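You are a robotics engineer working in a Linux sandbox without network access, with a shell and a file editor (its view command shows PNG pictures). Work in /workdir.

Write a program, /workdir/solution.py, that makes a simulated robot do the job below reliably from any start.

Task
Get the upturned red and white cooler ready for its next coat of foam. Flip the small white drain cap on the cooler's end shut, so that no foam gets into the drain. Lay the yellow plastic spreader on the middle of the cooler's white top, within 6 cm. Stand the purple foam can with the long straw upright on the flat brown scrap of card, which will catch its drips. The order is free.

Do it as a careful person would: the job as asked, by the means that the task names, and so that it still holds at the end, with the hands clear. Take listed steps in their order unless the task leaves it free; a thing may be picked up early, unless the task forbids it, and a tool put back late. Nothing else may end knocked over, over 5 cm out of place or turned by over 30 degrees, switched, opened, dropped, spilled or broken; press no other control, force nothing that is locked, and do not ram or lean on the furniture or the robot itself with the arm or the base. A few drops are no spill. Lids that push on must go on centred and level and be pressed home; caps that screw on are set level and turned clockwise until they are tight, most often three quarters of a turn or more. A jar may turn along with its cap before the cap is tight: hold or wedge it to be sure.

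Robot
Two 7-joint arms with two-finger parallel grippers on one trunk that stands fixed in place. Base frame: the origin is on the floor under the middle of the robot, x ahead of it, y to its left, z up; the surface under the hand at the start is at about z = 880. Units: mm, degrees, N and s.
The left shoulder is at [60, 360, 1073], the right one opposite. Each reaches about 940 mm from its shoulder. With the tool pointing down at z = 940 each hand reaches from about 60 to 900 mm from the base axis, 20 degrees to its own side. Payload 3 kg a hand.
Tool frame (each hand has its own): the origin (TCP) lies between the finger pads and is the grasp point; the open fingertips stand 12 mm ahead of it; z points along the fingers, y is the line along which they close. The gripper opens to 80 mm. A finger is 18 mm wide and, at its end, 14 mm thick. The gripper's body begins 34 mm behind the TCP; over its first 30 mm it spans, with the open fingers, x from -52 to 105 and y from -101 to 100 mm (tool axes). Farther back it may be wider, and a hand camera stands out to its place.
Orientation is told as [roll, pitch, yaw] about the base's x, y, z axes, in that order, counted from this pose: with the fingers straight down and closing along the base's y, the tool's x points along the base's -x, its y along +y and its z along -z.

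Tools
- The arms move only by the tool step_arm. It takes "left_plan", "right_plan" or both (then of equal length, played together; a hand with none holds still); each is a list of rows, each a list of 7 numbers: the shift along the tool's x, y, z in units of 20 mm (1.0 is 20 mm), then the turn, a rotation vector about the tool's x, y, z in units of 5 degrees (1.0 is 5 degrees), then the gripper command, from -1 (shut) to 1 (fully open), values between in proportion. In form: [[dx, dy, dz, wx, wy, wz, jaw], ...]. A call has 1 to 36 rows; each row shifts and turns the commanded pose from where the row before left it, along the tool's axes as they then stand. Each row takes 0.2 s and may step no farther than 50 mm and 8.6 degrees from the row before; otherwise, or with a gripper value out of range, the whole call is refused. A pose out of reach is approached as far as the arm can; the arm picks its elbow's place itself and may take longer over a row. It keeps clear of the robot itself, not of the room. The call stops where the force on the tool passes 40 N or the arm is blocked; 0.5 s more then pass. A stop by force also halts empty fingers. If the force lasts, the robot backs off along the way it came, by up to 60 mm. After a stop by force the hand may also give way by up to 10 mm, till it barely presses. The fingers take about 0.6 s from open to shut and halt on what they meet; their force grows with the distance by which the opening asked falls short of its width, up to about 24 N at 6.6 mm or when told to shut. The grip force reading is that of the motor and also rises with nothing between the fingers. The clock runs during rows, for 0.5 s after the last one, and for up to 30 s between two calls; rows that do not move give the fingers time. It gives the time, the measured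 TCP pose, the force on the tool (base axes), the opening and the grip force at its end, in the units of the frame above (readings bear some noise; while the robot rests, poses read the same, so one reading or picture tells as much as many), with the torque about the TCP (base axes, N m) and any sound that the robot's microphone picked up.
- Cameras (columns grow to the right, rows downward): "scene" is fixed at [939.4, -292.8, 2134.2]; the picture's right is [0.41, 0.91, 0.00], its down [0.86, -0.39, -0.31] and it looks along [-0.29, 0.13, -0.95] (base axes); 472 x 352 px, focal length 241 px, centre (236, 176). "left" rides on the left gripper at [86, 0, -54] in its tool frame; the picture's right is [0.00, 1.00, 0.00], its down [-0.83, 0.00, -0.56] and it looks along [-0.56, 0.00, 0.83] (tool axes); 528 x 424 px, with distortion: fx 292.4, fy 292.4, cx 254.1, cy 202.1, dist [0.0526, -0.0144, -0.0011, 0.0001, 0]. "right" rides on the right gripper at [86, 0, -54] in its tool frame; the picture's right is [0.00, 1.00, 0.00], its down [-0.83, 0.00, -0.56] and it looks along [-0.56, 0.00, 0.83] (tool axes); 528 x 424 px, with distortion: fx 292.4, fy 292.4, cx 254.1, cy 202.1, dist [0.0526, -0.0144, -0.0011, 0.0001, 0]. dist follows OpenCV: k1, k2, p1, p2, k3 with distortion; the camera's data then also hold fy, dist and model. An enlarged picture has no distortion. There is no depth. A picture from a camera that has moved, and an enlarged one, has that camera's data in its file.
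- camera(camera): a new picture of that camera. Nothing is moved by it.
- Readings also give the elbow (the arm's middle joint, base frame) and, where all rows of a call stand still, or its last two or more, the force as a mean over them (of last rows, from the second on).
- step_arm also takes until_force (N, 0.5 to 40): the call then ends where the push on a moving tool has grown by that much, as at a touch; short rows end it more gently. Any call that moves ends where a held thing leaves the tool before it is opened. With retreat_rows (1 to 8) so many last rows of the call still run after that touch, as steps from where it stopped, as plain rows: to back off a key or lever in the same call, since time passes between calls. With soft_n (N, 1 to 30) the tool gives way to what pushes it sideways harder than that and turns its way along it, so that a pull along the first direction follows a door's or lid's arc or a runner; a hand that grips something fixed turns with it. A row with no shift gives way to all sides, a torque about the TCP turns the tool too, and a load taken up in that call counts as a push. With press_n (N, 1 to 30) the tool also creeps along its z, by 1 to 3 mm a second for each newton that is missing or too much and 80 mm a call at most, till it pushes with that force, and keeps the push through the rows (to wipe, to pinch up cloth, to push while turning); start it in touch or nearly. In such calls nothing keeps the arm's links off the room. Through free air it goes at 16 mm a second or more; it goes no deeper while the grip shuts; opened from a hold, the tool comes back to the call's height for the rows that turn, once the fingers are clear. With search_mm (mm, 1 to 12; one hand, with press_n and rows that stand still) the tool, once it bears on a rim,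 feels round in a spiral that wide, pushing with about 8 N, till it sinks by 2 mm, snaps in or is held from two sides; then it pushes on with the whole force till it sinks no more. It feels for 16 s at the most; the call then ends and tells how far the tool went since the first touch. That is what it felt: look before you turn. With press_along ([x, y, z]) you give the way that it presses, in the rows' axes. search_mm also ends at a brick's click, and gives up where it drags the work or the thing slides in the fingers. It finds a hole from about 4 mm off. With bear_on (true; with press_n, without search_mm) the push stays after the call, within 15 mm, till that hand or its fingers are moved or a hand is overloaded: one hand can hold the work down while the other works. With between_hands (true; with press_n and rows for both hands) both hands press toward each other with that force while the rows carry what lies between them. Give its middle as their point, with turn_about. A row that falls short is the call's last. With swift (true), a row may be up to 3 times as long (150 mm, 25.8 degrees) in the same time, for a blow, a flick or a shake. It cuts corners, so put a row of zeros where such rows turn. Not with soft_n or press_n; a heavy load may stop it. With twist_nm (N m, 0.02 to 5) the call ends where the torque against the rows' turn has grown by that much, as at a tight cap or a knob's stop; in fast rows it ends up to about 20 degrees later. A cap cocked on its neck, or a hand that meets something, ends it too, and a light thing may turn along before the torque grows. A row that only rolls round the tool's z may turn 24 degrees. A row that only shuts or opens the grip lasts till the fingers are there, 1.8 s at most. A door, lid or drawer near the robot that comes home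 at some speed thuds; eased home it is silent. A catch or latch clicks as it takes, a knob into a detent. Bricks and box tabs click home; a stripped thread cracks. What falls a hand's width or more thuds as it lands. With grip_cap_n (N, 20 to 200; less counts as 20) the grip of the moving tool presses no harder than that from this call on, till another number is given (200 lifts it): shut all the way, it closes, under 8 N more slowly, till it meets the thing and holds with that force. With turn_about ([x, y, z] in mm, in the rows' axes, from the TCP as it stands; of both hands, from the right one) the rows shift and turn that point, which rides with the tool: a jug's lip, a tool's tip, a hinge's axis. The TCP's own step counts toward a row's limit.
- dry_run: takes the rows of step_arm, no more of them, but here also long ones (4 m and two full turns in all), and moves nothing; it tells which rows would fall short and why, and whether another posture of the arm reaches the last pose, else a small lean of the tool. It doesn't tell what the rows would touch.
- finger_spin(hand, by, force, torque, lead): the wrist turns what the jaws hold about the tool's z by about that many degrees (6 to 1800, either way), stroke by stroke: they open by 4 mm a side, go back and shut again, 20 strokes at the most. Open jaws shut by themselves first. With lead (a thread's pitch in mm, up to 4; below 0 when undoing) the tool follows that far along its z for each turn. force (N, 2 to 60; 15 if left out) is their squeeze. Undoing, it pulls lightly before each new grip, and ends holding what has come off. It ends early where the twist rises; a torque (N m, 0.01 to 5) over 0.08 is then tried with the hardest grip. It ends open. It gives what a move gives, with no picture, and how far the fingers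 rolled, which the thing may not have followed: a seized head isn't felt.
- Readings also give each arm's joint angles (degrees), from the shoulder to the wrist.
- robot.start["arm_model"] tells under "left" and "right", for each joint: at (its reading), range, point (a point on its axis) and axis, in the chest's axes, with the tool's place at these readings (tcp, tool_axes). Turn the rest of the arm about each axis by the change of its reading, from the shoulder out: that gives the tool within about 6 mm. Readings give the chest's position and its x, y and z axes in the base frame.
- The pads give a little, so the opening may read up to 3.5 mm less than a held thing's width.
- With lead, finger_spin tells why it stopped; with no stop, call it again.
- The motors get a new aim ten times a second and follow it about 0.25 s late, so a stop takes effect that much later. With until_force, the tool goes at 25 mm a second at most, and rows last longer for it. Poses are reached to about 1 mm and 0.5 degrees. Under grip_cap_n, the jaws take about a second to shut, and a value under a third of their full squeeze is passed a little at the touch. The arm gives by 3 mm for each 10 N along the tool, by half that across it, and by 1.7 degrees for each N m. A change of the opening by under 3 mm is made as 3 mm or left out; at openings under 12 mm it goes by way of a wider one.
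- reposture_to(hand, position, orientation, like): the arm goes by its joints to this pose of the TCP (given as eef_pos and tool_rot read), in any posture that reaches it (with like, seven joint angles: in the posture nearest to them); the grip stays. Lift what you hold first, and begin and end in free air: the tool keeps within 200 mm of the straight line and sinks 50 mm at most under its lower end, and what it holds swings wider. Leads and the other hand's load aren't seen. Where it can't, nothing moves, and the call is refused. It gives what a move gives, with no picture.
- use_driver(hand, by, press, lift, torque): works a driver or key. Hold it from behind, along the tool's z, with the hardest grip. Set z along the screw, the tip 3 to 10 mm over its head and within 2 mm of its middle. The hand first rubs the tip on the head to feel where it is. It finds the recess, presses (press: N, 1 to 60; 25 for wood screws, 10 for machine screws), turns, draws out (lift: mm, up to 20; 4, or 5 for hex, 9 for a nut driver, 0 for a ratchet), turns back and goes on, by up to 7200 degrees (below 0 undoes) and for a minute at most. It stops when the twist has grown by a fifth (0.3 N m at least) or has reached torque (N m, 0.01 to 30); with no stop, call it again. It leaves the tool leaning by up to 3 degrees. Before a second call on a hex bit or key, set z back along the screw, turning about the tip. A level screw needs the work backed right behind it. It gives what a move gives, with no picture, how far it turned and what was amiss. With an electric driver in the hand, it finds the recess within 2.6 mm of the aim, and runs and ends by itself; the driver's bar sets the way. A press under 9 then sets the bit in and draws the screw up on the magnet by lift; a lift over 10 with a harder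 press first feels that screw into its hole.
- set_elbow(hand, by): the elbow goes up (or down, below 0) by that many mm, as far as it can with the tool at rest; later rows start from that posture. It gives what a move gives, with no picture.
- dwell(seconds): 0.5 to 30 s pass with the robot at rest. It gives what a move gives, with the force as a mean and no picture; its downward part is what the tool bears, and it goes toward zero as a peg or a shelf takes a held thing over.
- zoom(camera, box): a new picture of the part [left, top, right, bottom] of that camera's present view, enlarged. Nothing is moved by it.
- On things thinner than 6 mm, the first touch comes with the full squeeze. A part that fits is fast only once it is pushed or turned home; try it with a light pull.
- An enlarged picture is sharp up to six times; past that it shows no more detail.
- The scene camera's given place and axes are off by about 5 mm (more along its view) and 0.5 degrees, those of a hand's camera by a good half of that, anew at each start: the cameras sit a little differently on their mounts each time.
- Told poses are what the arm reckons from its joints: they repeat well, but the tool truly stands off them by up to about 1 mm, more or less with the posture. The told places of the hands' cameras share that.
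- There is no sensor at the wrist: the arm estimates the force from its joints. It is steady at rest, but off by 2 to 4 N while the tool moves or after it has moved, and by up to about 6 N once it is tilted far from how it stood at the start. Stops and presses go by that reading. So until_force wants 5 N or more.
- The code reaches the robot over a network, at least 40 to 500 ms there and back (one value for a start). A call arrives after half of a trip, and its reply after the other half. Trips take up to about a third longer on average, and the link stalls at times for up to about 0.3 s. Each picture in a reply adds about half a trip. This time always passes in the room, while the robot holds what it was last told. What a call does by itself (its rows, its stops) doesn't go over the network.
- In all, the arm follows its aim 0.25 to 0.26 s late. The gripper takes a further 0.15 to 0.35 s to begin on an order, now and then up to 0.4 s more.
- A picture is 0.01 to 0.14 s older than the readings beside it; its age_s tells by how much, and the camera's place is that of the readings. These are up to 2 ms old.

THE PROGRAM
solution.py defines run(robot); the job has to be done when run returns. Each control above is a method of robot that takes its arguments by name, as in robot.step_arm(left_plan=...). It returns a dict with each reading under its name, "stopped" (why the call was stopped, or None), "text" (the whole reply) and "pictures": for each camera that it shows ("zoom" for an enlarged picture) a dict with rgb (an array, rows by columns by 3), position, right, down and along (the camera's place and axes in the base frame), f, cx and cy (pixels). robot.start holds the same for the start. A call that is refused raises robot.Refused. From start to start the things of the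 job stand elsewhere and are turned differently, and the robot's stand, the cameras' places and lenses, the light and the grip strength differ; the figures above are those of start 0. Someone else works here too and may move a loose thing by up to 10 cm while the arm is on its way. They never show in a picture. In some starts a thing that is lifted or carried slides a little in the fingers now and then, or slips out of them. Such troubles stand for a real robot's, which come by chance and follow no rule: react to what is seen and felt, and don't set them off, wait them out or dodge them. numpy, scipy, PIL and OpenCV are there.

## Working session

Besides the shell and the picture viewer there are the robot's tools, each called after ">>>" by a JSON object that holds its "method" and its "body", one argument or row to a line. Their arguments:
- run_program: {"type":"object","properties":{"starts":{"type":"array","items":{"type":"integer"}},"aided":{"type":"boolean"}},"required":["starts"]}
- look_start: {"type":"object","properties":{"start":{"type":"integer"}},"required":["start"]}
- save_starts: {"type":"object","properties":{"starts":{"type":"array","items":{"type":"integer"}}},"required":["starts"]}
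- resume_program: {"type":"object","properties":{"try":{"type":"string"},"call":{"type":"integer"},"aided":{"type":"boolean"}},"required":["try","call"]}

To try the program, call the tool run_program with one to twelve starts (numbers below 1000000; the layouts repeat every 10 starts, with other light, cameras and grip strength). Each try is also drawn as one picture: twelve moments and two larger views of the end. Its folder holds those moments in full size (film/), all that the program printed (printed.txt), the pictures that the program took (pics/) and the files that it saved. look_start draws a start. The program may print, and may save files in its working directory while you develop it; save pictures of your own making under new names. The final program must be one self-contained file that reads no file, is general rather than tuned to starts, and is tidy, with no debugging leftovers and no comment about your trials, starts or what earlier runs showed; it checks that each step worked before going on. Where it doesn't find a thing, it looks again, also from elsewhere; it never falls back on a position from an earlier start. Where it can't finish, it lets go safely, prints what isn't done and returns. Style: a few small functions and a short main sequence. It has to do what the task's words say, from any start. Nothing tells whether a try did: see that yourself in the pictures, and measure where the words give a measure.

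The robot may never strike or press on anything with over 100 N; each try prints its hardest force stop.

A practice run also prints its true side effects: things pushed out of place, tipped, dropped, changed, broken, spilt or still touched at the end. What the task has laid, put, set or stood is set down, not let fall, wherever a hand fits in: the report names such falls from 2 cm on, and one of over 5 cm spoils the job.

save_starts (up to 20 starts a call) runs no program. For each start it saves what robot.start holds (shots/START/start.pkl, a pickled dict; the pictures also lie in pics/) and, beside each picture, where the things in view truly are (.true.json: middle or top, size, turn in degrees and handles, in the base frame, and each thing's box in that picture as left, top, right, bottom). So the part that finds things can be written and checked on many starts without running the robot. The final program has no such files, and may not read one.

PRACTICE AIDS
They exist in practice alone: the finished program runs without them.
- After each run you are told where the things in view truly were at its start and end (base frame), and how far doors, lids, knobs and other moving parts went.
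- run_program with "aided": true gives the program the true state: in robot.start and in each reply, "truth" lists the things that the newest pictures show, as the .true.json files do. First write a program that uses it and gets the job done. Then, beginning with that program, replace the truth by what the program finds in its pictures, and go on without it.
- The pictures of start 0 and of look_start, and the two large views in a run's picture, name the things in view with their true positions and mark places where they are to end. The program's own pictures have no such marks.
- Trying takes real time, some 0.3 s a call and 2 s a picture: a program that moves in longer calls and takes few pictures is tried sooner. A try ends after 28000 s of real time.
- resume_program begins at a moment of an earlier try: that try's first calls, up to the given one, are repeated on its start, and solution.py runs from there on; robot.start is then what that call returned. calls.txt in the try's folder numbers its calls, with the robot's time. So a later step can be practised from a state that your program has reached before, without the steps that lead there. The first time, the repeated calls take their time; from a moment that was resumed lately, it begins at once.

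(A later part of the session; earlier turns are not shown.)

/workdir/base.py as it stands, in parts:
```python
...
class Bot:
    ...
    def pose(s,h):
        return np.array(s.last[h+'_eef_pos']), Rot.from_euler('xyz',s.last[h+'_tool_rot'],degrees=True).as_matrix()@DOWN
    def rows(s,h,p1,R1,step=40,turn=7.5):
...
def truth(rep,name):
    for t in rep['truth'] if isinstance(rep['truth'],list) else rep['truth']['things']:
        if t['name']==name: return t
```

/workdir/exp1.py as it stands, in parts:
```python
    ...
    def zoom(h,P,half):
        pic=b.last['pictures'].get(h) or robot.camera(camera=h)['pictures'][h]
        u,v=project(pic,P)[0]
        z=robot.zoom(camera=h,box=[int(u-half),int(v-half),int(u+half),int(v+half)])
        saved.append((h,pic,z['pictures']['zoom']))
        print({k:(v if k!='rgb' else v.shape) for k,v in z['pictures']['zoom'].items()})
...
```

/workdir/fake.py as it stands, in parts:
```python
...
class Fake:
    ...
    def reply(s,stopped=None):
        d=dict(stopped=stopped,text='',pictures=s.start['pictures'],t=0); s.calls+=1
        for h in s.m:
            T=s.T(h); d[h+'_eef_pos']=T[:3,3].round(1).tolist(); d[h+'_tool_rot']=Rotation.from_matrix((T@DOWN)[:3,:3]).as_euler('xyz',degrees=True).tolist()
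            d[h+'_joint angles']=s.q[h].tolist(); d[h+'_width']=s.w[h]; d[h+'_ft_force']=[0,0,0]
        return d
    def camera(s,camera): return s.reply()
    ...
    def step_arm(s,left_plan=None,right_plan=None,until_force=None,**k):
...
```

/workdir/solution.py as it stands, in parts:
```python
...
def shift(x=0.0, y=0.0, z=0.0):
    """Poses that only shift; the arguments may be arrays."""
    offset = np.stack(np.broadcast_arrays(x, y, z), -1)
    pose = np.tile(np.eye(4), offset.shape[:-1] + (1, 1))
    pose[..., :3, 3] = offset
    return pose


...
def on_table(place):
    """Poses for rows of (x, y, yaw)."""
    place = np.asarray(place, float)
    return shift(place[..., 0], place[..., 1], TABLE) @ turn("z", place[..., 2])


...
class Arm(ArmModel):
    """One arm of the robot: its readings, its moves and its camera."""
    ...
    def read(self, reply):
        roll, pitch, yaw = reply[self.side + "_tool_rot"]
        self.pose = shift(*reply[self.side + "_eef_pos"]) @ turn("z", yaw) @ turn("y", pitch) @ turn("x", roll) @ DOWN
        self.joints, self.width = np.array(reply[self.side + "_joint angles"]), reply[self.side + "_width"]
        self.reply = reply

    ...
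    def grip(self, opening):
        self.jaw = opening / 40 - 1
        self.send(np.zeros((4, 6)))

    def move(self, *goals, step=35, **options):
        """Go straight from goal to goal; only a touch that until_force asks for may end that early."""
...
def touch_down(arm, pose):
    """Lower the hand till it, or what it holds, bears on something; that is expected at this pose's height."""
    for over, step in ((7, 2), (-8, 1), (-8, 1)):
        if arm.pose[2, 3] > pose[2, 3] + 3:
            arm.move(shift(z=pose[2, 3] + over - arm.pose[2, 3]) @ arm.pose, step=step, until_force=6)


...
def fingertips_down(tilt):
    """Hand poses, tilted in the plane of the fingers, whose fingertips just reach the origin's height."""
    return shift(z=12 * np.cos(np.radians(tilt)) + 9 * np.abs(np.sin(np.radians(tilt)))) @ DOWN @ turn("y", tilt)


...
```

>>> {"method": "run_program", "body": {
  "starts": [121,122],
  "aided": true
}}

```text
start 121: the program ran to its end; ended at 326 s after 161 calls; force stops 0; side effects: none; picture: runs/012_start121/film.png
truly, at the start (base frame, mm): drain cap middle [462.0, 84.0, 1132.0], turned to 132.0 degrees (shut 0.0, open 140.0); plastic spreader middle [431.0, -86.0, 884.0], turned 96.0 degrees; steel-belted cooler middle [719.0, -115.0, 1052.0], turned 106.0 degrees; expanding foam can middle [415.0, 300.0, 987.0], turned -91.0 degrees; scrap card middle [516.0, 319.0, 881.0], turned 89.0 degrees; straw tip middle [417.0, 390.0, 1218.0], slid to 0.0 (shut 0.0, open 8.0); foam trigger middle [415.0, 318.0, 1133.0], slid to -0.0 (shut 0.0, open 4.0)
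truly, at the end (base frame, mm): drain cap middle [477.0, 65.0, 1130.0], turned to -0.0 degrees (shut 0.0, open 140.0); plastic spreader middle [700.0, -118.0, 1198.0], turned -107.0 degrees; steel-belted cooler middle [720.0, -114.0, 1052.0], turned 106.0 degrees; expanding foam can middle [517.0, 318.0, 989.0], turned -99.0 degrees; scrap card middle [516.0, 319.0, 881.0], turned 89.0 degrees; straw tip middle [532.0, 408.0, 1221.0], slid to 0.0 (shut 0.0, open 8.0); cleaner spray bottle trigger middle [460.0, 791.0, 1060.0], turned to -0.0 degrees (shut 0.0, open 20.0); foam trigger middle [520.0, 336.0, 1135.0], slid to -0.0 (shut 0.0, open 4.0); lid middle [440.0, 670.0, 953.0], turned 90.0 degrees
truly, parts that move: drain cap turns from 0 (shut) to 140 (open) degrees: 132 at the start, -0 to 132 on the way, -0 at the end; straw tip slides from 0 (shut) to 8 (open) mm: 0 at the start, 0 to 0 on the way, 0 at the end; foam trigger slides from 0 (shut) to 4 (open) mm: -0 at the start, -0 to -0 on the way, -0 at the end; cleaner spray bottle trigger turns from 0 (shut) to 20 (open) degrees: -0 at the start, -0 to -0 on the way, -0 at the end; drain end carrying handle turns from 0 (shut) to 168 (open) degrees: -0 at the start, -0 to -0 on the way, -0 at the end; cooler lid turns from 0 (shut) to 100 (open) degrees: -0 at the start, -0 to -0 on the way, -0 at the end
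Trying to lay the spreader on the cooler: neither arm has room for it
Trying to lay the spreader on the cooler: the way isn't free
Trying to lay the spreader on the cooler: it is out of sight
All done.

start 122: the program ran to its end; ended at 387 s after 254 calls; force stops 0; side effects: none; picture: runs/012_start122/film.png
truly, at the start (base frame, mm): drain cap middle [612.0, 34.0, 1132.0], turned to 132.0 degrees (shut 0.0, open 140.0); plastic spreader middle [610.0, -262.0, 884.0], turned 158.0 degrees; steel-belted cooler middle [869.0, -165.0, 1052.0], turned 106.0 degrees; expanding foam can middle [576.0, 295.0, 987.0], turned 160.0 degrees; scrap card middle [609.0, 161.0, 881.0], turned -81.0 degrees; straw tip middle [661.0, 264.0, 1218.0], slid to 0.0 (shut 0.0, open 8.0); foam trigger middle [593.0, 289.0, 1133.0], slid to -0.0 (shut 0.0, open 4.0)
truly, at the end (base frame, mm): drain cap middle [628.0, 16.0, 1130.0], turned to -0.0 degrees (shut 0.0, open 140.0); plastic spreader middle [790.0, -170.0, 1198.0], turned 179.0 degrees; steel-belted cooler middle [870.0, -164.0, 1052.0], turned 106.0 degrees; expanding foam can middle [609.0, 159.0, 989.0], turned 124.0 degrees; scrap card middle [609.0, 161.0, 881.0], turned -81.0 degrees; straw tip middle [659.0, 84.0, 1221.0], slid to 0.0 (shut 0.0, open 8.0); cleaner spray bottle trigger middle [610.0, 741.0, 1060.0], turned to -0.0 degrees (shut 0.0, open 20.0); foam trigger middle [619.0, 144.0, 1135.0], slid to -0.0 (shut 0.0, open 4.0); cooler lid middle [868.0, -164.0, 895.0], turned to -0.0 degrees (shut 0.0, open 100.0); lid middle [590.0, 620.0, 953.0], turned 90.0 degrees
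truly, parts that move: drain cap turns from 0 (shut) to 140 (open) degrees: 132 at the start, -0 to 132 on the way, -0 at the end; straw tip slides from 0 (shut) to 8 (open) mm: 0 at the start, 0 to 0 on the way, 0 at the end; foam trigger slides from 0 (shut) to 4 (open) mm: -0 at the start, -0 to -0 on the way, -0 at the end; cleaner spray bottle trigger turns from 0 (shut) to 20 (open) degrees: -0 at the start, -0 to -0 on the way, -0 at the end; drain end carrying handle turns from 0 (shut) to 168 (open) degrees: -0 at the start, -0 to -0 on the way, -0 at the end; cooler lid turns from 0 (shut) to 100 (open) degrees: -0 at the start, -0 to -0 on the way, -0 at the end
Trying to lay the spreader on the cooler: the right arm didn't get there (stopped in row 5 (right hand): the held thing left the tool; the commanded pose is now the measured one)
Trying to lay the spreader on the cooler: the right arm didn't get there (stopped in row 8 (right hand): the held thing left the tool; the commanded pose is now the measured one)
Trying to lay the spreader on the cooler: the right arm didn't get there (stopped in row 4 (right hand): the held thing left the tool; the commanded pose is now the measured one)
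Trying to lay the spreader on the cooler: the right arm didn't get there (stopped in row 6 (right hand): the held thing left the tool; the commanded pose is now the measured one)
Trying to lay the spreader on the cooler: it is out of sight
Trying to lay the spreader on the cooler: it is out of sight
Trying to lay the spreader on the cooler: it is out of sight
Trying to lay the spreader on the cooler: it is out of sight
Trying to lay the spreader on the cooler: it is out of sight
Trying to lay the spreader on the cooler: it is out of sight
Trying to lay the spreader on the cooler: it is out of sight
Trying to lay the spreader on the cooler: it is out of sight
Trying to lay the spreader on the cooler: it is out of sight
Not done: lay the spreader on the cooler
```

```bash
cd /workdir; grep -v "\] repo" runs/012_start122/log.txt | sed -n '/plan lay_spreader/,$p' | head -130 | cut -c1-175
```

```text
[ 34   66.2] plan lay_spreader right [[  -3.     4.    16.7   -0.9 -148.5   87.9]] [ -27.9  -12.1   35.6  104.2   -1.2   71.2 -150.1] room [13.5] 3.7s
[ 39   83.0] step r [606.0, -269.9, 1044.2] F [-0.2, 1.0, 0.5] w 80.1 rows 10 
[ 40   83.0] find_spreader 1 [ 610.  -262.6  157.5] fit 0.97 err [-0.  -0.6 -0.5] 0.1s
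[ 41   85.0] step r [611.6, -267.4, 923.8] F [-0.6, 1.3, 0.3] w 80.1 rows 5 
[ 42   85.0] find_spreader 1 [ 612.1 -264.4  158.7] fit 0.91 err [ 2.1 -2.4  0.7] 0.1s
[ 43   88.4] step r [611.8, -268.0, 901.6] F [-0.3, 2.2, -0.1] w 80.1 rows 12 
[ 44   91.7] step r [611.7, -268.1, 893.9] F [0.0, 2.3, -0.3] w 80.1 rows 16 stopped in row 13 (right hand): the force on the tool changed by as mu
[ 45   93.8]    TRUTH plastic spreader [610.0, -262.0, 884.0] -> [608.0, -266.0, 884.0] 156.0 0 None
[ 45   93.8] step r [611.7, -268.1, 893.9] F [-0.3, 2.3, -0.2] w 26.2 rows 4 
[ 46   95.4]    TRUTH plastic spreader [608.0, -266.0, 884.0] -> [619.0, -273.0, 884.0] 156.0 0 None
[ 46   95.4] step r [612.4, -268.2, 1001.5] F [0.6, 1.8, 0.6] w 0.0 rows 14 stopped in row 5 (right hand): the held thing left the tool; the comma
[ 46   95.4] TROUBLE the right arm didn't get there (stopped in row 5 (right hand): the held thing left the tool; the commanded pose is now the measured one)
[ 47   97.5] step r [612.4, -267.8, 1001.8] F [0.4, 2.1, 0.7] w 79.7 rows 4 
[ 48   99.7] step r [611.8, -268.6, 1270.3] F [-1.1, 2.2, 0.3] w 79.7 rows 8 
[ 50   99.7] find_spreader 2 [ 648.8 -320.5  -79.5] fit 0.05 err [ 29.8 -47.5 124.5] 0.4s
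[ 52   99.7] find_spreader 2 [ 616.9 -273.3  157.7] fit 0.76 err [-2.1 -0.3  1.7] 0.8s
[ 52   99.7] plan lay_spreader right [[ -4.9   4.7  20.3  -0.3 180.   87.8]] [  -9.2   -9.9   18.7  105.    -8.1   67.3 -145.9] room [21.9] 3.9s
[ 54  110.1] step r [620.0, -278.2, 1045.1] F [-0.3, 1.8, 1.4] w 79.7 rows 10 
[ 55  110.1] find_spreader 1 [ 618.4 -273.7  157.1] fit 0.97 err [-0.6 -0.7  1.1] 0.1s
[ 56  112.3] step r [621.0, -279.2, 924.9] F [-1.2, 1.1, 1.5] w 79.7 rows 5 
[ 57  112.3] find_spreader 1 [ 622.  -274.7  156.2] fit 0.92 err [ 3.  -1.7  0.2] 0.1s
[ 58  115.7] step r [620.7, -280.1, 901.4] F [-0.8, -0.4, 0.2] w 79.7 rows 12 
[ 59  118.8] step r [620.5, -280.3, 894.2] F [-0.5, 0.9, 0.3] w 79.7 rows 16 stopped in row 12 (right hand): the force on the tool changed by as mu
[ 60  120.8]    TRUTH plastic spreader [619.0, -273.0, 884.0] -> [623.0, -281.0, 884.0] 158.0 0 None
[ 60  120.8] step r [621.5, -280.2, 894.3] F [-0.4, 0.8, 0.6] w 25.2 rows 4 
[ 61  123.0]    TRUTH plastic spreader [623.0, -281.0, 884.0] -> [614.0, -302.0, 884.0] 128.0 0 None
[ 61  123.0] step r [623.0, -280.6, 1070.6] F [-0.8, 1.6, 0.3] w 0.0 rows 14 stopped in row 8 (right hand): the held thing left the tool; the comma
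[ 61  123.0] TROUBLE the right arm didn't get there (stopped in row 8 (right hand): the held thing left the tool; the commanded pose is now the measured one)
[ 62  125.2] step r [623.0, -280.4, 1070.6] F [-0.9, 1.7, 0.3] w 79.6 rows 4 
[ 63  127.1] step r [623.5, -280.2, 1270.0] F [1.1, 1.6, 0.3] w 79.6 rows 6 
[ 65  127.1] find_spreader 2 [ 652.  -327.2  -78.1] fit 0.05 err [ 38.  -25.2 153.9] 0.4s
[ 67  127.1] find_spreader 2 [ 612.8 -299.7  127.2] fit 0.75 err [-1.2  2.3 -0.8] 0.7s
[ 67  127.1] plan lay_spreader right [[ -4.   14.   25.1  -0.6 146.2  85.3]] [  36.   -10.3  -21.   104.1  -27.6   76.9 -107.9] room [16.8] 4.1s
[ 69  138.2] step r [604.2, -311.5, 1045.3] F [-0.3, 2.9, 1.4] w 79.6 rows 10 
[ 70  138.2] find_spreader 1 [ 614.3 -303.1  127.8] fit 0.98 err [ 0.3 -1.1 -0.2] 0.1s
[ 71  140.4] step r [604.8, -315.3, 924.9] F [-0.4, 2.2, 1.3] w 79.6 rows 5 
[ 72  140.4] find_spreader 1 [ 613.6 -303.9  129.2] fit 0.80 err [-0.4 -1.9  1.2] 0.1s
[ 73  143.8] step r [605.2, -315.4, 901.5] F [-1.0, 1.7, 1.7] w 79.6 rows 12 
[ 74  146.7] step r [605.0, -315.4, 894.2] F [-0.2, 1.9, 1.2] w 79.6 rows 15 stopped in row 11 (right hand): the force on the tool changed by as mu
[ 75  148.7]    TRUTH plastic spreader [614.0, -302.0, 884.0] -> [607.0, -317.0, 884.0] 128.0 0 None
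[ 75  148.7] step r [605.1, -315.1, 896.1] F [-0.4, 2.0, 3.8] w 24.3 rows 4 
[ 76  150.1] step r [605.7, -315.2, 976.4] F [0.3, 1.7, -0.1] w 0.0 rows 14 stopped in row 4 (right hand): the held thing left the tool; the comma
[ 76  150.1] TROUBLE the right arm didn't get there (stopped in row 4 (right hand): the held thing left the tool; the commanded pose is now the measured one)
[ 77  152.3] step r [605.4, -315.6, 976.9] F [0.1, 1.6, 0.1] w 79.6 rows 4 
[ 78  154.8] step r [605.1, -315.2, 1270.4] F [0.9, 1.5, 1.6] w 79.6 rows 9 
[ 80  154.8] find_spreader 2 [ 650.7 -326.2  -80.1] fit 0.04 err [ 43.7  -9.2 151.9] 0.6s
[ 82  154.8] find_spreader 2 [ 604.9 -316.5  130.2] fit 0.73 err [-2.1  0.5  2.2] 0.8s
[ 82  154.8] plan lay_spreader right [[  -3.5    8.4   19.    -0.  -172.6   94.4]] [  37.6  -10.5  -25.3  102.9  -21.7   78.3 -115. ] room [23.2] 4.2s
[ 84  165.3] step r [600.7, -324.5, 1045.2] F [0.9, 1.1, 2.3] w 79.6 rows 10 
[ 85  165.3] find_spreader 1 [ 608.  -318.3  127.5] fit 0.96 err [ 1.  -1.3 -0.5] 0.1s
[ 86  167.5] step r [603.8, -326.0, 924.2] F [0.0, 1.3, 0.2] w 79.6 rows 5 
[ 87  167.5] find_spreader 1 [ 607.4 -319.   128.5] fit 0.98 err [ 0.4 -2.   0.5] 0.1s
[ 88  170.9] step r [603.8, -326.1, 901.0] F [0.0, 1.3, 0.3] w 79.6 rows 12 
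[ 89  173.9] step r [604.2, -325.5, 894.3] F [0.7, 1.5, 1.3] w 79.6 rows 15 stopped in row 12 (right hand): the force on the tool changed by as mu
[ 90  176.2]    TRUTH plastic spreader [607.0, -317.0, 884.0] -> [606.0, -328.0, 884.0] 127.0 0 None
[ 90  176.2] step r [604.3, -326.3, 894.6] F [0.6, 1.2, 2.9] w 25.3 rows 4 
[ 91  177.9]    TRUTH plastic spreader [606.0, -328.0, 884.0] -> [608.0, -330.0, 884.0] 124.0 0 None
[ 91  177.9] step r [603.1, -326.8, 1027.2] F [0.6, 2.2, 0.0] w 0.0 rows 14 stopped in row 6 (right hand): the held thing left the tool; the comma
[ 91  177.9] TROUBLE the right arm didn't get there (stopped in row 6 (right hand): the held thing left the tool; the commanded pose is now the measured one)
[ 92  180.1] step r [603.1, -326.9, 1027.0] F [0.5, 2.1, 0.1] w 80.1 rows 4 
[ 93  182.2] step r [602.9, -326.8, 1269.8] F [1.4, 1.1, -0.2] w 80.1 rows 7 
[ 95  182.2] find_spreader 2 [ 649.3 -321.8  -79.6] fit 0.05 err [ 41.3   8.2 156.4] 0.4s
[ 97  182.2] find_spreader 2 [ 608.4 -329.3  122.5] fit 0.77 err [ 0.4  0.7 -1.5] 0.9s
[ 97  182.2] plan lay_spreader right [[  -1.2    8.2   20.    -0.1 -180.    82.9]] [  18.3   -8.5   -8.5  101.7  -20.    79.3 -110.2] room [20.9] 4.5s
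[ 99  193.5] step r [601.1, -336.0, 1044.0] F [0.9, 2.1, 0.6] w 80.1 rows 10 
[100  193.5] find_spreader 1 [ 608.1 -332.   124.2] fit 0.96 err [ 0.1 -2.   0.2] 0.1s
[101  195.7] step r [601.4, -337.4, 924.8] F [1.4, 2.3, 2.0] w 80.1 rows 5 
[102  195.7] find_spreader 1 [ 608.1 -332.   124.2] fit 0.97 err [ 0.1 -2.   0.2] 0.1s
[103  199.0] step r [602.1, -336.9, 901.7] F [0.7, 1.6, 1.0] w 80.1 rows 12 
[104  202.3] step r [601.8, -336.6, 894.2] F [0.9, 2.4, 1.4] w 80.1 rows 16 stopped in row 13 (right hand): the force on the tool changed by as mu
[105  204.5]    TRUTH plastic spreader [608.0, -330.0, 884.0] -> [603.0, -339.0, 884.0] 124.0 0 None
[105  204.5] step r [601.9, -336.5, 894.6] F [1.0, 2.0, 2.4] w 25.2 rows 4 
[106  208.0]    TRUTH plastic spreader [603.0, -339.0, 884.0] -> [603.0, -339.0, 1231.0] 124.0 3 None
[106  208.0] step r [601.7, -337.3, 1242.2] F [0.0, 2.6, 0.5] w 25.0 rows 14 
[107  211.0]    TRUTH plastic spreader [603.0, -339.0, 1231.0] -> [790.0, -170.0, 1229.0] 179.0 4 None
[107  211.0] step r [787.9, -170.1, 1239.9] F [0.8, 1.6, 0.6] w 25.0 rows 12 
[108  214.2]    TRUTH plastic spreader [790.0, -170.0, 1229.0] -> [791.0, -170.0, 1204.0] 179.0 4 None
[108  214.2] step r [788.2, -170.0, 1214.7] F [0.2, 2.1, 1.3] w 25.0 rows 13 
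[109  217.2]    TRUTH plastic spreader [791.0, -170.0, 1204.0] -> [789.0, -171.0, 1198.0] 179.0 0 None
[109  217.2] step r [787.1, -170.3, 1208.5] F [-0.1, 2.7, 1.6] w 25.2 rows 15 stopped in row 11 (right hand): the force on the tool changed by as mu
[110  219.2] step r [787.8, -170.1, 1208.5] F [0.5, 2.7, 0.7] w 80.1 rows 4 
[111  220.5] step r [756.5, -169.9, 1292.0] F [0.4, 1.5, 0.1] w 80.1 rows 3 
[113  220.5] find_spreader 2 [ 789.7 -171.6 -181.1] fit 1.00 err [-0.3 -1.6 -0.1] 0.5s
[113  220.5] plan lay_spreader right [[  -6.7    7.5   35.2   -0.5 -176.9    4. ]] [  21.2   27.2   -8.7   49.1   -5.3   70.  -164. ] room [10.1] 1.7s
[115  225.3] step r [796.7, -179.0, 1359.1] F [-0.5, 3.2, 1.8] w 80.1 rows 1 
[116  225.3] find_spreader 1 [ 790.3 -171.2  179.7] fit 1.00 err [ 0.3 -1.2  0.7] 0.2s
[117  227.4] step r [796.9, -179.4, 1239.2] F [0.6, 2.3, 0.1] w 80.1 rows 5 
[118  227.4] find_spreader 1 [ 804.  -170.8 -180.5] fit 0.43 err [14.  -0.8  0.5] 0.2s
[120  227.4] find_spreader 2 [ 803.6 -170.9  179.7] fit 0.43 err [13.6 -0.9  0.7] 0.2s
[120  227.4] TROUBLE it is out of sight
[121  230.4] step r [744.8, -178.9, 1312.3] F [1.1, 1.7, 1.8] w 80.1 rows 3 
[123  230.4] find_spreader 2 [ 789.8 -171.   179.4] fit 1.00 err [-0.2 -1.   0.4] 1.0s
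[123  230.4] plan lay_spreader right [[ -0.8   7.9  34.9  -0.  180.    4.8]] [  19.2   25.3   -5.1   51.7   -7.3   69.5 -163.6] room [10.5] 2.8s
[125  236.4] step r [790.7, -179.0, 1359.0] F [-0.7, 2.0, 1.2] w 80.1 rows 1 
[126  236.4] find_spreader 1 [ 790.5 -170.9 -180.1] fit 1.00 err [ 0.5 -0.9  0.9] 0.2s
[127  238.5] step r [790.4, -178.5, 1239.3] F [0.4, 2.6, 1.7] w 80.1 rows 5 
[128  238.5] find_spreader 1 [ 796.6 -172.  -180.8] fit 0.53 err [ 6.6 -2.   0.2] 0.1s
[129  239.7] step r [797.2, -179.8, 1239.0] F [1.0, 3.1, 1.7] w 80.1 rows 1 
[130  239.7] find_spreader 1 [ 803.3 -171.3 -180.7] fit 0.43 err [13.3 -1.3  0.3] 0.2s
[132  239.7] find_spreader 2 [ 803.3 -171.  -180.3] fit 0.43 err [13.3 -1.   0.7] 0.3s
[132  239.7] TROUBLE it is out of sight
[133  242.2] step r [746.1, -179.8, 1313.2] F [0.3, 2.1, 0.8] w 80.1 rows 3 
[135  242.2] find_spreader 2 [ 790.1 -170.7 -180.4] fit 1.00 err [ 0.1 -0.7  0.6] 0.5s
[135  242.2] plan Job.look_at right [[ 18.6  46.8 494.8 108.2]] [  69.4  -14.2  -12.1  131.5  -69.2    2.9 -160.7] room [30.] 0.9s
[139  247.6] find_can 2 [572.1 293.3] fit 0.65 err [-3.9 -1.7] 0.6s
[139  247.6] find_straw 2 -18.0 fit 0.91 err [2.] 0.1s
[141  247.6] find_card 2 [611.  159.6 -81.3] fit 0.45 err [ 2.  -1.4 -0.3] 2.5s
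[141  247.6] plan stand_can right [[ 31.7 116.  -35.1]] [  27.1    6.2   30.9   99.5  -57.2   29.  -115.5] room [12.1] 2.8s
[144  255.2] find_can 2 [576.7 296.4] fit 0.53 err [0.7 1.4] 0.2s
[144  255.2] find_straw 2 -21.0 fit 1.12 err [-1.] 0.0s
[145  259.1] step r [474.3, 234.6, 1031.2] F [1.1, 2.7, -0.5] w 80.1 rows 11 
[147  259.1] find_can 1 [575.6 295.8] fit 0.72 err [-0.4  0.8] 0.2s
[147  259.1] find_straw 2 -19.0 fit 0.59 err [1.] 0.1s
[148  261.1] step r [528.3, 266.9, 1028.5] F [-0.5, 2.1, 0.3] w 80.1 rows 3 
[150  261.1] find_can 1 [576.3 295.5] fit 0.70 err [0.3 0.5] 0.1s
[150  261.1] find_straw 2 -20.0 fit 0.59 err [0.] 0.0s
[151  263.6] step r [572.3, 293.2, 1030.6] F [-0.5, 3.1, -0.2] w 80.1 rows 5 
[152  265.5] step r [572.2, 293.3, 1030.5] F [-0.7, 3.6, -0.5] w 65.8 rows 4 
[153  267.9]    TRUTH expanding foam can [576.0, 295.0, 987.0] -> [576.0, 294.0, 1018.0] 160.0 0 None
[153  267.9] step r [572.2, 292.4, 1061.6] F [0.7, 2.6, -3.6] w 65.8 rows 5 
[154  273.7]    TRUTH expanding foam can [576.0, 294.0, 1018.0] -> [610.0, 159.0, 1016.0] 124.0 0 None
[154  273.7] step r [605.6, 159.9, 1062.8] F [-0.5, 3.1, -2.2] w 65.6 rows 26 
[155  276.8]    TRUTH expanding foam can [610.0, 159.0, 1016.0] -> [609.0, 160.0, 993.0] 124.0 0 None
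[155  276.8] step r [605.5, 160.1, 1040.2] F [1.3, 3.4, -2.2] w 65.6 rows 12 
[156  279.1]    TRUTH expanding foam can [609.0, 160.0, 993.0] -> [609.0, 159.0, 990.0] 124.0 0 None
[156  279.1] step r [605.4, 159.6, 1036.5] F [1.8, 3.4, -1.3] w 65.6 rows 16 stopped in row 8 (right hand): the force on the tool changed by as muc
[157  280.6] step r [605.2, 159.6, 1036.5] F [1.9, 3.2, -1.2] w 65.6 rows 12 stopped in row 4 (right hand): the force on the tool changed by as muc
[158  282.4] step r [605.2, 159.6, 1036.4] F [1.4, 3.2, 2.1] w 79.7 rows 4 
[159  284.7] step r [489.2, 166.6, 1036.7] F [0.1, 4.2, 1.0] w 79.7 rows 8 
[160  286.9] step r [489.8, 167.1, 1296.3] F [0.5, 2.9, 0.8] w 79.7 rows 8 
```

View /workdir/runs/012_start122/film.png

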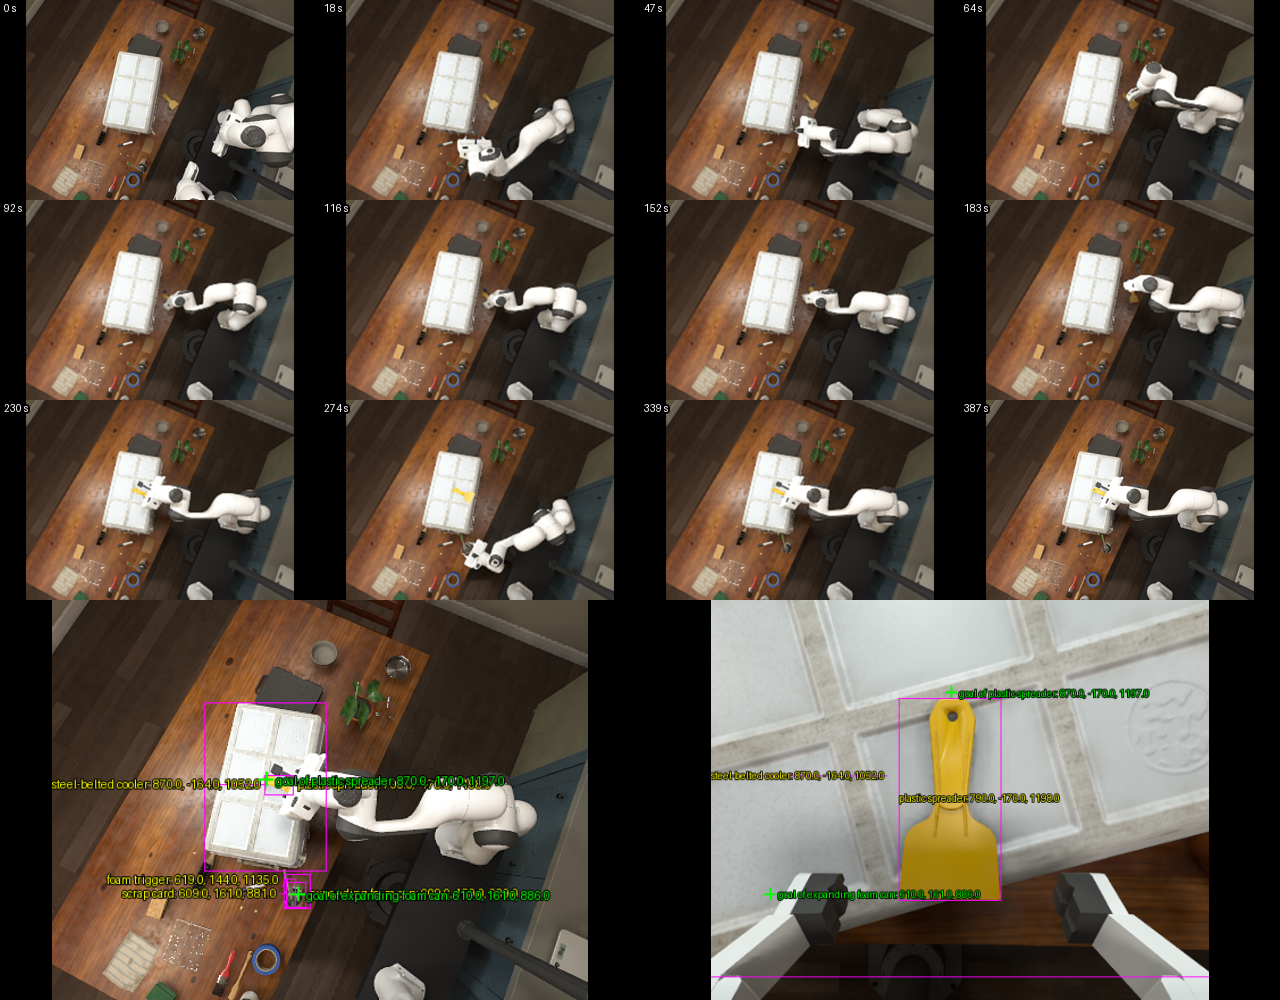

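```bash
cd /workdir; sed -n 44,48p runs/012_start122/calls.txt | cut -c1-300; cat base.py | head -60; grep -h -B3 -A1 "left the tool" runs/*/log.txt runs/*/printed.txt | grep -v TROUBLE | cut -c1-160 | head -20; for f in runs/*/log.txt; do echo $f $(grep -E "w (2[0-9]|3[0-9])\.[0-9] rows 4 " $f | sed -E 's/.*\[([0-9., -]+)\] F.* w ([0-9.]+).*/\2/' | tr '\n' ' ') $(grep "plan lay_spreader" $f | grep -v NONE | sed -E 's/.*right \[\[([^]]*)\]\].*/(\1)/' | tail -1); done
```

```text
44 91.7 s step_arm
45 93.8 s step_arm
46 95.4 s step_arm
47 97.5 s step_arm
48 99.7 s step_arm
import numpy as np, cv2, pickle
from scipy.spatial.transform import Rotation as Rot
DOWN = np.diag([-1.0, 1.0, -1.0])
CAM_AT = np.array([86.0, 0, -54])
CAM_ALONG = np.array([-0.5634, 0, 0.8262])
def unit(v):
    v=np.asarray(v,float); return v/np.linalg.norm(v)
def rot(axis, deg): return Rot.from_rotvec(unit(axis)*np.radians(deg)).as_matrix()
class Bot:
    def __init__(s, robot):
        s.r=robot; s.last=robot.start; s.jaw={'left':1,'right':1}; s.n=0
    def pose(s,h):
        return np.array(s.last[h+'_eef_pos']), Rot.from_euler('xyz',s.last[h+'_tool_rot'],degrees=True).as_matrix()@DOWN
    def rows(s,h,p1,R1,step=40,turn=7.5):
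        p,R=s.pose(h)
        w=Rot.from_matrix(R.T@R1).as_rotvec()
        n=int(max(1,np.ceil(np.linalg.norm(p1-p)/step),np.ceil(np.degrees(np.linalg.norm(w))/turn)))
        out=[]
        for i in range(n):
            Ri=R@Rot.from_rotvec(w*i/n).as_matrix()
            out.append([*(Ri.T@(p1-p)/n/20),*(np.degrees(w)/n/5),s.jaw[h]])
        return [[float(x) for x in r] for r in out]
    def go(s,h,p1,R1,step=40,turn=7.5,**kw):
        rows=s.rows(h,np.array(p1,float),R1,step,turn)
        for i in range(0,len(rows),36):
            s.last=s.r.step_arm(**{h+'_plan':rows[i:i+36]},**kw)
            if s.last['stopped']: break
        p,R=s.pose(h)
        print('go',h,np.round(p1),'err',np.round(p-p1,1),round(np.degrees(Rot.from_matrix(R.T@R1).magnitude()),1),(s.last['stopped'] or '')[:60],'F',s.last[h+'_ft_force'],'q',s.last[h+'_joint angles'],list(s.last['pictures']))
        return s.last
    def aim(s,h,target,dist,az,el,flip=False):
        """camera at dist from target, looking along azimuth az, el below horizon"""
        a=np.array([np.cos(np.radians(az))*np.cos(np.radians(el)),np.sin(np.radians(az))*np.cos(np.radians(el)),-np.sin(np.radians(el))])
        y=np.array([-np.sin(np.radians(az)),np.cos(np.radians(az)),0])*(-1 if flip else 1)
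        W=np.column_stack([np.cross(y,a),y,a]); T=np.column_stack([np.cross([0,1,0],CAM_ALONG),[0,1,0],CAM_ALONG])
        R=W@T.T
        return np.array(target)-dist*a-R@CAM_AT,R
def project(pic,P):
    d=np.atleast_2d(P)-pic['position']
    z=d@pic['along']; x=d@pic['right']/z; y=d@pic['down']/z
    if 'dist' in pic:
        k1,k2,p1,p2,k3=pic['dist']; r2=x*x+y*y; g=1+k1*r2+k2*r2*r2+k3*r2**3
        x,y=x*g+2*p1*x*y+p2*(r2+2*x*x),y*g+p1*(r2+2*y*y)+2*p2*x*y
    return np.stack([pic['cx']+pic['f']*x,pic['cy']+pic.get('fy',pic['f'])*y],-1)
def truth(rep,name):
    for t in rep['truth'] if isinstance(rep['truth'],list) else rep['truth']['things']:
        if t['name']==name: return t
[ 68  125.9] step r [624.7, 287.5, 1029.8] F [1.2, -2.7, 6.7] w 80.0 rows 5 
[ 69  127.7] step r [625.0, 287.7, 1029.7] F [0.3, -2.0, 6.9] w 65.9 rows 4 
[ 70  130.1]    TRUTH expanding foam can [629.0, 290.0, 987.0] -> [619.0, 276.0, 987.0] 34.0 0 None
[ 70  130.1] step r [574.8, 261.8, 1055.8] F [2.1, -2.0, 4.9] w 0.0 rows 15 stopped in row 10 (right hand): the held thing left the tool; the comm
[ 71  132.1] step r [574.9, 261.8, 1055.5] F [2.4, -2.2, 5.2] w 80.0 rows 4 
--
[ 54  122.8]    TRUTH plastic spreader [496.0, -238.0, 1233.0] -> [757.0, -170.0, 1226.0] 167.0 0 None
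[ 54  122.8] step r [764.5, -170.1, 1236.2] F [-1.2, 0.9, -1.2] w 27.0 rows 11 
[ 55  125.0]    TRUTH plastic spreader [757.0, -170.0, 1226.0] -> [758.0, -170.0, 1198.0] 167.0 0 None
[ 55  125.0] step r [764.8, -170.0, 1223.1] F [-0.5, -0.7, -2.1] w 0.0 rows 20 stopped in row 8 (right hand): the held thing left the tool; the comma
[ 56  127.3] step r [764.6, -169.9, 1215.2] F [0.9, 0.4, 0.0] w 0.0 rows 13 stopped in row 7 (right hand): the force on the tool changed by as muc
--
[ 45   93.8]    TRUTH plastic spreader [610.0, -262.0, 884.0] -> [608.0, -266.0, 884.0] 156.0 0 None
[ 45   93.8] step r [611.7, -268.1, 893.9] F [-0.3, 2.3, -0.2] w 26.2 rows 4 
[ 46   95.4]    TRUTH plastic spreader [608.0, -266.0, 884.0] -> [619.0, -273.0, 884.0] 156.0 0 None
[ 46   95.4] step r [612.4, -268.2, 1001.5] F [0.6, 1.8, 0.6] w 0.0 rows 14 stopped in row 5 (right hand): the held thing left the tool; the comma
[ 47   97.5] step r [612.4, -267.8, 1001.8] F [0.4, 2.1, 0.7] w 79.7 rows 4 
--
[ 60  120.8]    TRUTH plastic spreader [619.0, -273.0, 884.0] -> [623.0, -281.0, 884.0] 158.0 0 None
[ 60  120.8] step r [621.5, -280.2, 894.3] F [-0.4, 0.8, 0.6] w 25.2 rows 4 
runs/009_start100/log.txt 24.3 ( -8.4 9.1 25.3 -0.3 -156. 11.7)
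runs/009_start101/log.txt 28.1 (-17.7 14. -22. -0.2 49.8 16.2)
runs/009_start102/log.txt 24.4 ( -5.1 5.6 31.1 -0.9 180. 10.8)
runs/009_start103/log.txt 26.5 (-8.9 4.3 21.2 0.3 34.7 19.6)
runs/009_start104/log.txt 24.4 ( -2.1 -10.6 29.3 -0.1 -105.2 7.7)
runs/009_start105/log.txt 28.1 (-16.9 -12.7 29.9 0.1 2.2 13.4)
runs/009_start106/log.txt 26.1 ( -3.9 -1.1 18. -0.2 129.9 18.2)
runs/009_start107/log.txt 27.3 ( -9.5 6.2 17.7 -0.2 -156.4 16. )
runs/009_start108/log.txt 27.0 ( -7.7 -5.7 -14.3 0.4 165.2 13.4)
runs/009_start109/log.txt 27.0 (-11.4 1.4 16.8 0.1 14.9 5.9)
runs/010_start110/log.txt 24.8 ( -5.4 0.1 25.3 -0.1 -138. 15.9)
runs/010_start111/log.txt 26.6 ( -6.3 1. 17.9 -0. 138.4 17.3)
runs/010_start112/log.txt 24.2 ( -7. -1.7 29.2 -0.2 -151. 19.6)
runs/011_start113/log.txt 26.9 (-8.6 2.8 21.1 0.1 30.9 24.1)
runs/011_start114/log.txt 25.9 (-5.7 -9.5 13.6 0. 8.5 14. )
runs/011_start115/log.txt 26.4 ( -5.5 -13.3 28.7 0.2 33.9 12.3)
runs/011_start116/log.txt 25.8 ( -4.8 10.2 15. -0.3 -78.6 20.7)
runs/012_start121/log.txt 27.1 26.5 ( -3.7 -3.4 -14.5 0.2 -109.1 20.1)
runs/012_start122/log.txt 26.2 25.2 24.3 25.3 25.2 ( -3.6 -0.7 36. -0.5 -180. 7.7)
```

```bash
cd /workdir; cat base.py > solution.py; cat >> solution.py <<'E'
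def run(robot):
    b=Bot(robot); h='right'; b.jaw[h]=-1
    def show(tag):
        r=b.last; t=truth(r,'plastic spreader')
        print(tag,r['t'],r[h+'_eef_pos'],r[h+'_width'],r[h+'_finger_force'],(r['stopped'] or '')[:60],t and (t['centre'],t.get('yaw'),t.get('tilt')))
    show('start')
    robot.camera(camera=h)
    def up(d,step):
        p,R=b.pose(h); b.last=robot.step_arm(right_plan=b.rows(h,p+(0,0,d),R,step)); show(f'up {d}')
    up(10,2)
    robot.zoom(camera=h,box=[180,250,330,370])
    for k in range(3): b.last=robot.dwell(seconds=2); show('dwell')
    for k in range(8):
        up(30,6)
        if b.last[h+'_width']<5: break
E
```

```text
(no output)
```

>>> {"method": "resume_program", "body": {
  "try": "012_start122",
  "call": 45,
  "aided": true
}}

```text
start 122: the program ran to its end; ended at 106 s after 7 calls; force stops 0; side effects: plastic spreader was let fall 3 cm into its place; picture: runs/013_start122/film.png
truly, at the start (base frame, mm): drain cap middle [612.0, 34.0, 1132.0], turned to 132.0 degrees (shut 0.0, open 140.0); plastic spreader middle [610.0, -262.0, 884.0], turned 158.0 degrees; steel-belted cooler middle [869.0, -165.0, 1052.0], turned 106.0 degrees; expanding foam can middle [576.0, 295.0, 987.0], turned 160.0 degrees; scrap card middle [609.0, 161.0, 881.0], turned -81.0 degrees; straw tip middle [661.0, 264.0, 1218.0], slid to 0.0 (shut 0.0, open 8.0); foam trigger middle [593.0, 289.0, 1133.0], slid to -0.0 (shut 0.0, open 4.0)
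truly, at the end (base frame, mm): drain cap middle [628.0, 16.0, 1130.0], turned to -0.0 degrees (shut 0.0, open 140.0); plastic spreader middle [614.0, -270.0, 884.0], turned 157.0 degrees; steel-belted cooler middle [870.0, -164.0, 1052.0], turned 106.0 degrees; expanding foam can middle [576.0, 295.0, 987.0], turned 160.0 degrees; scrap card middle [609.0, 161.0, 881.0], turned -81.0 degrees; cooler lid middle [868.0, -164.0, 895.0], turned to -0.0 degrees (shut 0.0, open 100.0); pot plant middle [690.0, -622.0, 1027.0], turned 90.0 degrees; drain end carrying handle middle [787.0, 124.0, 942.0], turned to -0.0 degrees (shut 0.0, open 168.0); lid middle [590.0, 620.0, 953.0], turned 90.0 degrees; foam trigger middle [593.0, 289.0, 1133.0], slid to -0.0 (shut 0.0, open 4.0)
truly, parts that move: drain cap turns from 0 (shut) to 140 (open) degrees: 132 at the start, -0 to 132 on the way, -0 at the end; straw tip slides from 0 (shut) to 8 (open) mm: 0 at the start, 0 to 0 on the way, 0 at the end; foam trigger slides from 0 (shut) to 4 (open) mm: -0 at the start, -0 to -0 on the way, -0 at the end; drain end carrying handle turns from 0 (shut) to 168 (open) degrees: -0 at the start, -0 to -0 on the way, -0 at the end; cooler lid turns from 0 (shut) to 100 (open) degrees: -0 at the start, -0 to -0 on the way, -0 at the end
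start 93.8 [611.7, -267.9, 894.0] 26.2 32.6  ([608.0, -266.0, 884.0], 156.0, 0)
up 10 95.8 [612.0, -268.7, 903.8] 26.2 32.4  ([609.0, -267.0, 894.0], 156.0, 0)
dwell 98.6 [612.0, -268.6, 903.7] 26.2 31.6  ([609.0, -267.0, 893.0], 156.0, 0)
dwell 101.3 [612.0, -268.6, 903.7] 26.2 31.5  ([609.0, -267.0, 893.0], 156.0, 0)
dwell 104.0 [612.0, -268.6, 903.7] 26.2 32.6  ([609.0, -267.0, 893.0], 156.0, 0)
up 30 105.6 [611.7, -268.7, 933.7] 0.0 25.0 stopped in row 5 (right hand): the held thing left the tool; ([614.0, -270.0, 884.0], 157.0, 0)
```

```bash
cd /workdir; cat src/[a-y]_*.py > solution.py; cat >> solution.py <<'E'

def run(robot):
    arm=Arm.__new__(Arm); arm.robot,arm.side,arm.jaw=robot,'right',-1; arm.read(robot.start)
    def sp():
        tr=arm.reply['truth']; tr=tr if isinstance(tr,list) else tr['things']
        t=[t for t in tr if t['name']=='plastic spreader'][0]; return np.r_[t['centre'][:2],t['yaw']].astype(float)
    robot.camera(camera='right')
    arm.grip(80); arm.move(shift(z=40)@arm.pose)
    for k,tilt in enumerate((0,0,25,0,25,0,25,0,25,0,25,0)):
        robot.camera(camera='right'); arm.grip(80)
        take=on_table(sp())@shift(-5)@fingertips_down(tilt)
        arm.move(shift(z=30)@take,step=20); touch_down(arm,take); z=arm.pose[2,3]; arm.grip(0); w=arm.width
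        try:
            put=on_table((585,-270,160))@shift(-5)@fingertips_down(tilt)
            arm.move(shift(z=10)@take,step=10); arm.move(shift(z=10)@put,step=10)
            arm.move(shift(z=160)@put,step=25); arm.move(shift(z=20)@put,step=25); touch_down(arm,put); res='held %.1f'%arm.width
        except Trouble as e: res='LOST at z %.0f'%arm.pose[2,3]+str(e)[30:60]
        print(tilt,'z',round(z,1),'w',w,arm.reply['t'],res)
        arm.grip(80); arm.move(shift(z=960-arm.pose[2,3])@arm.pose)
E
```

```text
(no output)
```

>>> {"method": "resume_program", "body": {
  "try": "012_start122",
  "call": 45,
  "aided": true
}}

```text
start 122: the program ran to its end; ended at 390 s after 164 calls; force stops 0; side effects: none; picture: runs/014_start122/film.png
truly, at the start (base frame, mm): drain cap middle [612.0, 34.0, 1132.0], turned to 132.0 degrees (shut 0.0, open 140.0); plastic spreader middle [610.0, -262.0, 884.0], turned 158.0 degrees; steel-belted cooler middle [869.0, -165.0, 1052.0], turned 106.0 degrees; expanding foam can middle [576.0, 295.0, 987.0], turned 160.0 degrees; scrap card middle [609.0, 161.0, 881.0], turned -81.0 degrees; straw tip middle [661.0, 264.0, 1218.0], slid to 0.0 (shut 0.0, open 8.0); foam trigger middle [593.0, 289.0, 1133.0], slid to -0.0 (shut 0.0, open 4.0)
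truly, at the end (base frame, mm): drain cap middle [628.0, 16.0, 1130.0], turned to -0.0 degrees (shut 0.0, open 140.0); plastic spreader middle [588.0, -271.0, 884.0], turned 160.0 degrees; steel-belted cooler middle [870.0, -164.0, 1052.0], turned 106.0 degrees; expanding foam can middle [576.0, 295.0, 987.0], turned 160.0 degrees; scrap card middle [609.0, 161.0, 881.0], turned -81.0 degrees; cooler lid middle [868.0, -164.0, 895.0], turned to -0.0 degrees (shut 0.0, open 100.0); cleaner spray bottle trigger middle [610.0, 741.0, 1060.0], turned to -0.0 degrees (shut 0.0, open 20.0); pot plant middle [690.0, -622.0, 1027.0], turned 90.0 degrees; lid middle [590.0, 620.0, 953.0], turned 90.0 degrees; foam trigger middle [593.0, 289.0, 1133.0], slid to -0.0 (shut 0.0, open 4.0); drain end carrying handle middle [787.0, 124.0, 942.0], turned to -0.0 degrees (shut 0.0, open 168.0)
truly, parts that move: drain cap turns from 0 (shut) to 140 (open) degrees: 132 at the start, -0 to 132 on the way, -0 at the end; straw tip slides from 0 (shut) to 8 (open) mm: 0 at the start, 0 to 0 on the way, 0 at the end; foam trigger slides from 0 (shut) to 4 (open) mm: -0 at the start, -0 to -0 on the way, -0 at the end; cooler lid turns from 0 (shut) to 100 (open) degrees: -0 at the start, -0 to -0 on the way, -0 at the end; cleaner spray bottle trigger turns from 0 (shut) to 20 (open) degrees: -0 at the start, -0 to -0 on the way, -0 at the end; drain end carrying handle turns from 0 (shut) to 168 (open) degrees: -0 at the start, -0 to -0 on the way, -0 at the end
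0 z 892.3 w 26.4 119.1 held 25.3
0 z 891.9 w 26.5 144.4 held 26.4
25 z 894.4 w 24.8 160.8 LOST at z 904 (stopped in row 2 (right hand
0 z 891.9 w 26.4 186.6 held 26.4
25 z 894.6 w 25.2 213.1 held 24.8
0 z 891.8 w 26.4 239.2 held 25.0
25 z 894.5 w 25.2 265.5 held 24.8
0 z 891.8 w 26.4 283.7 LOST at z 998 (stopped in row 4 (right hand
25 z 894.6 w 24.8 309.3 held 24.5
0 z 891.9 w 26.5 335.5 held 26.5
25 z 894.3 w 24.8 360.9 held 24.8
0 z 891.8 w 26.5 386.3 held 25.7
```

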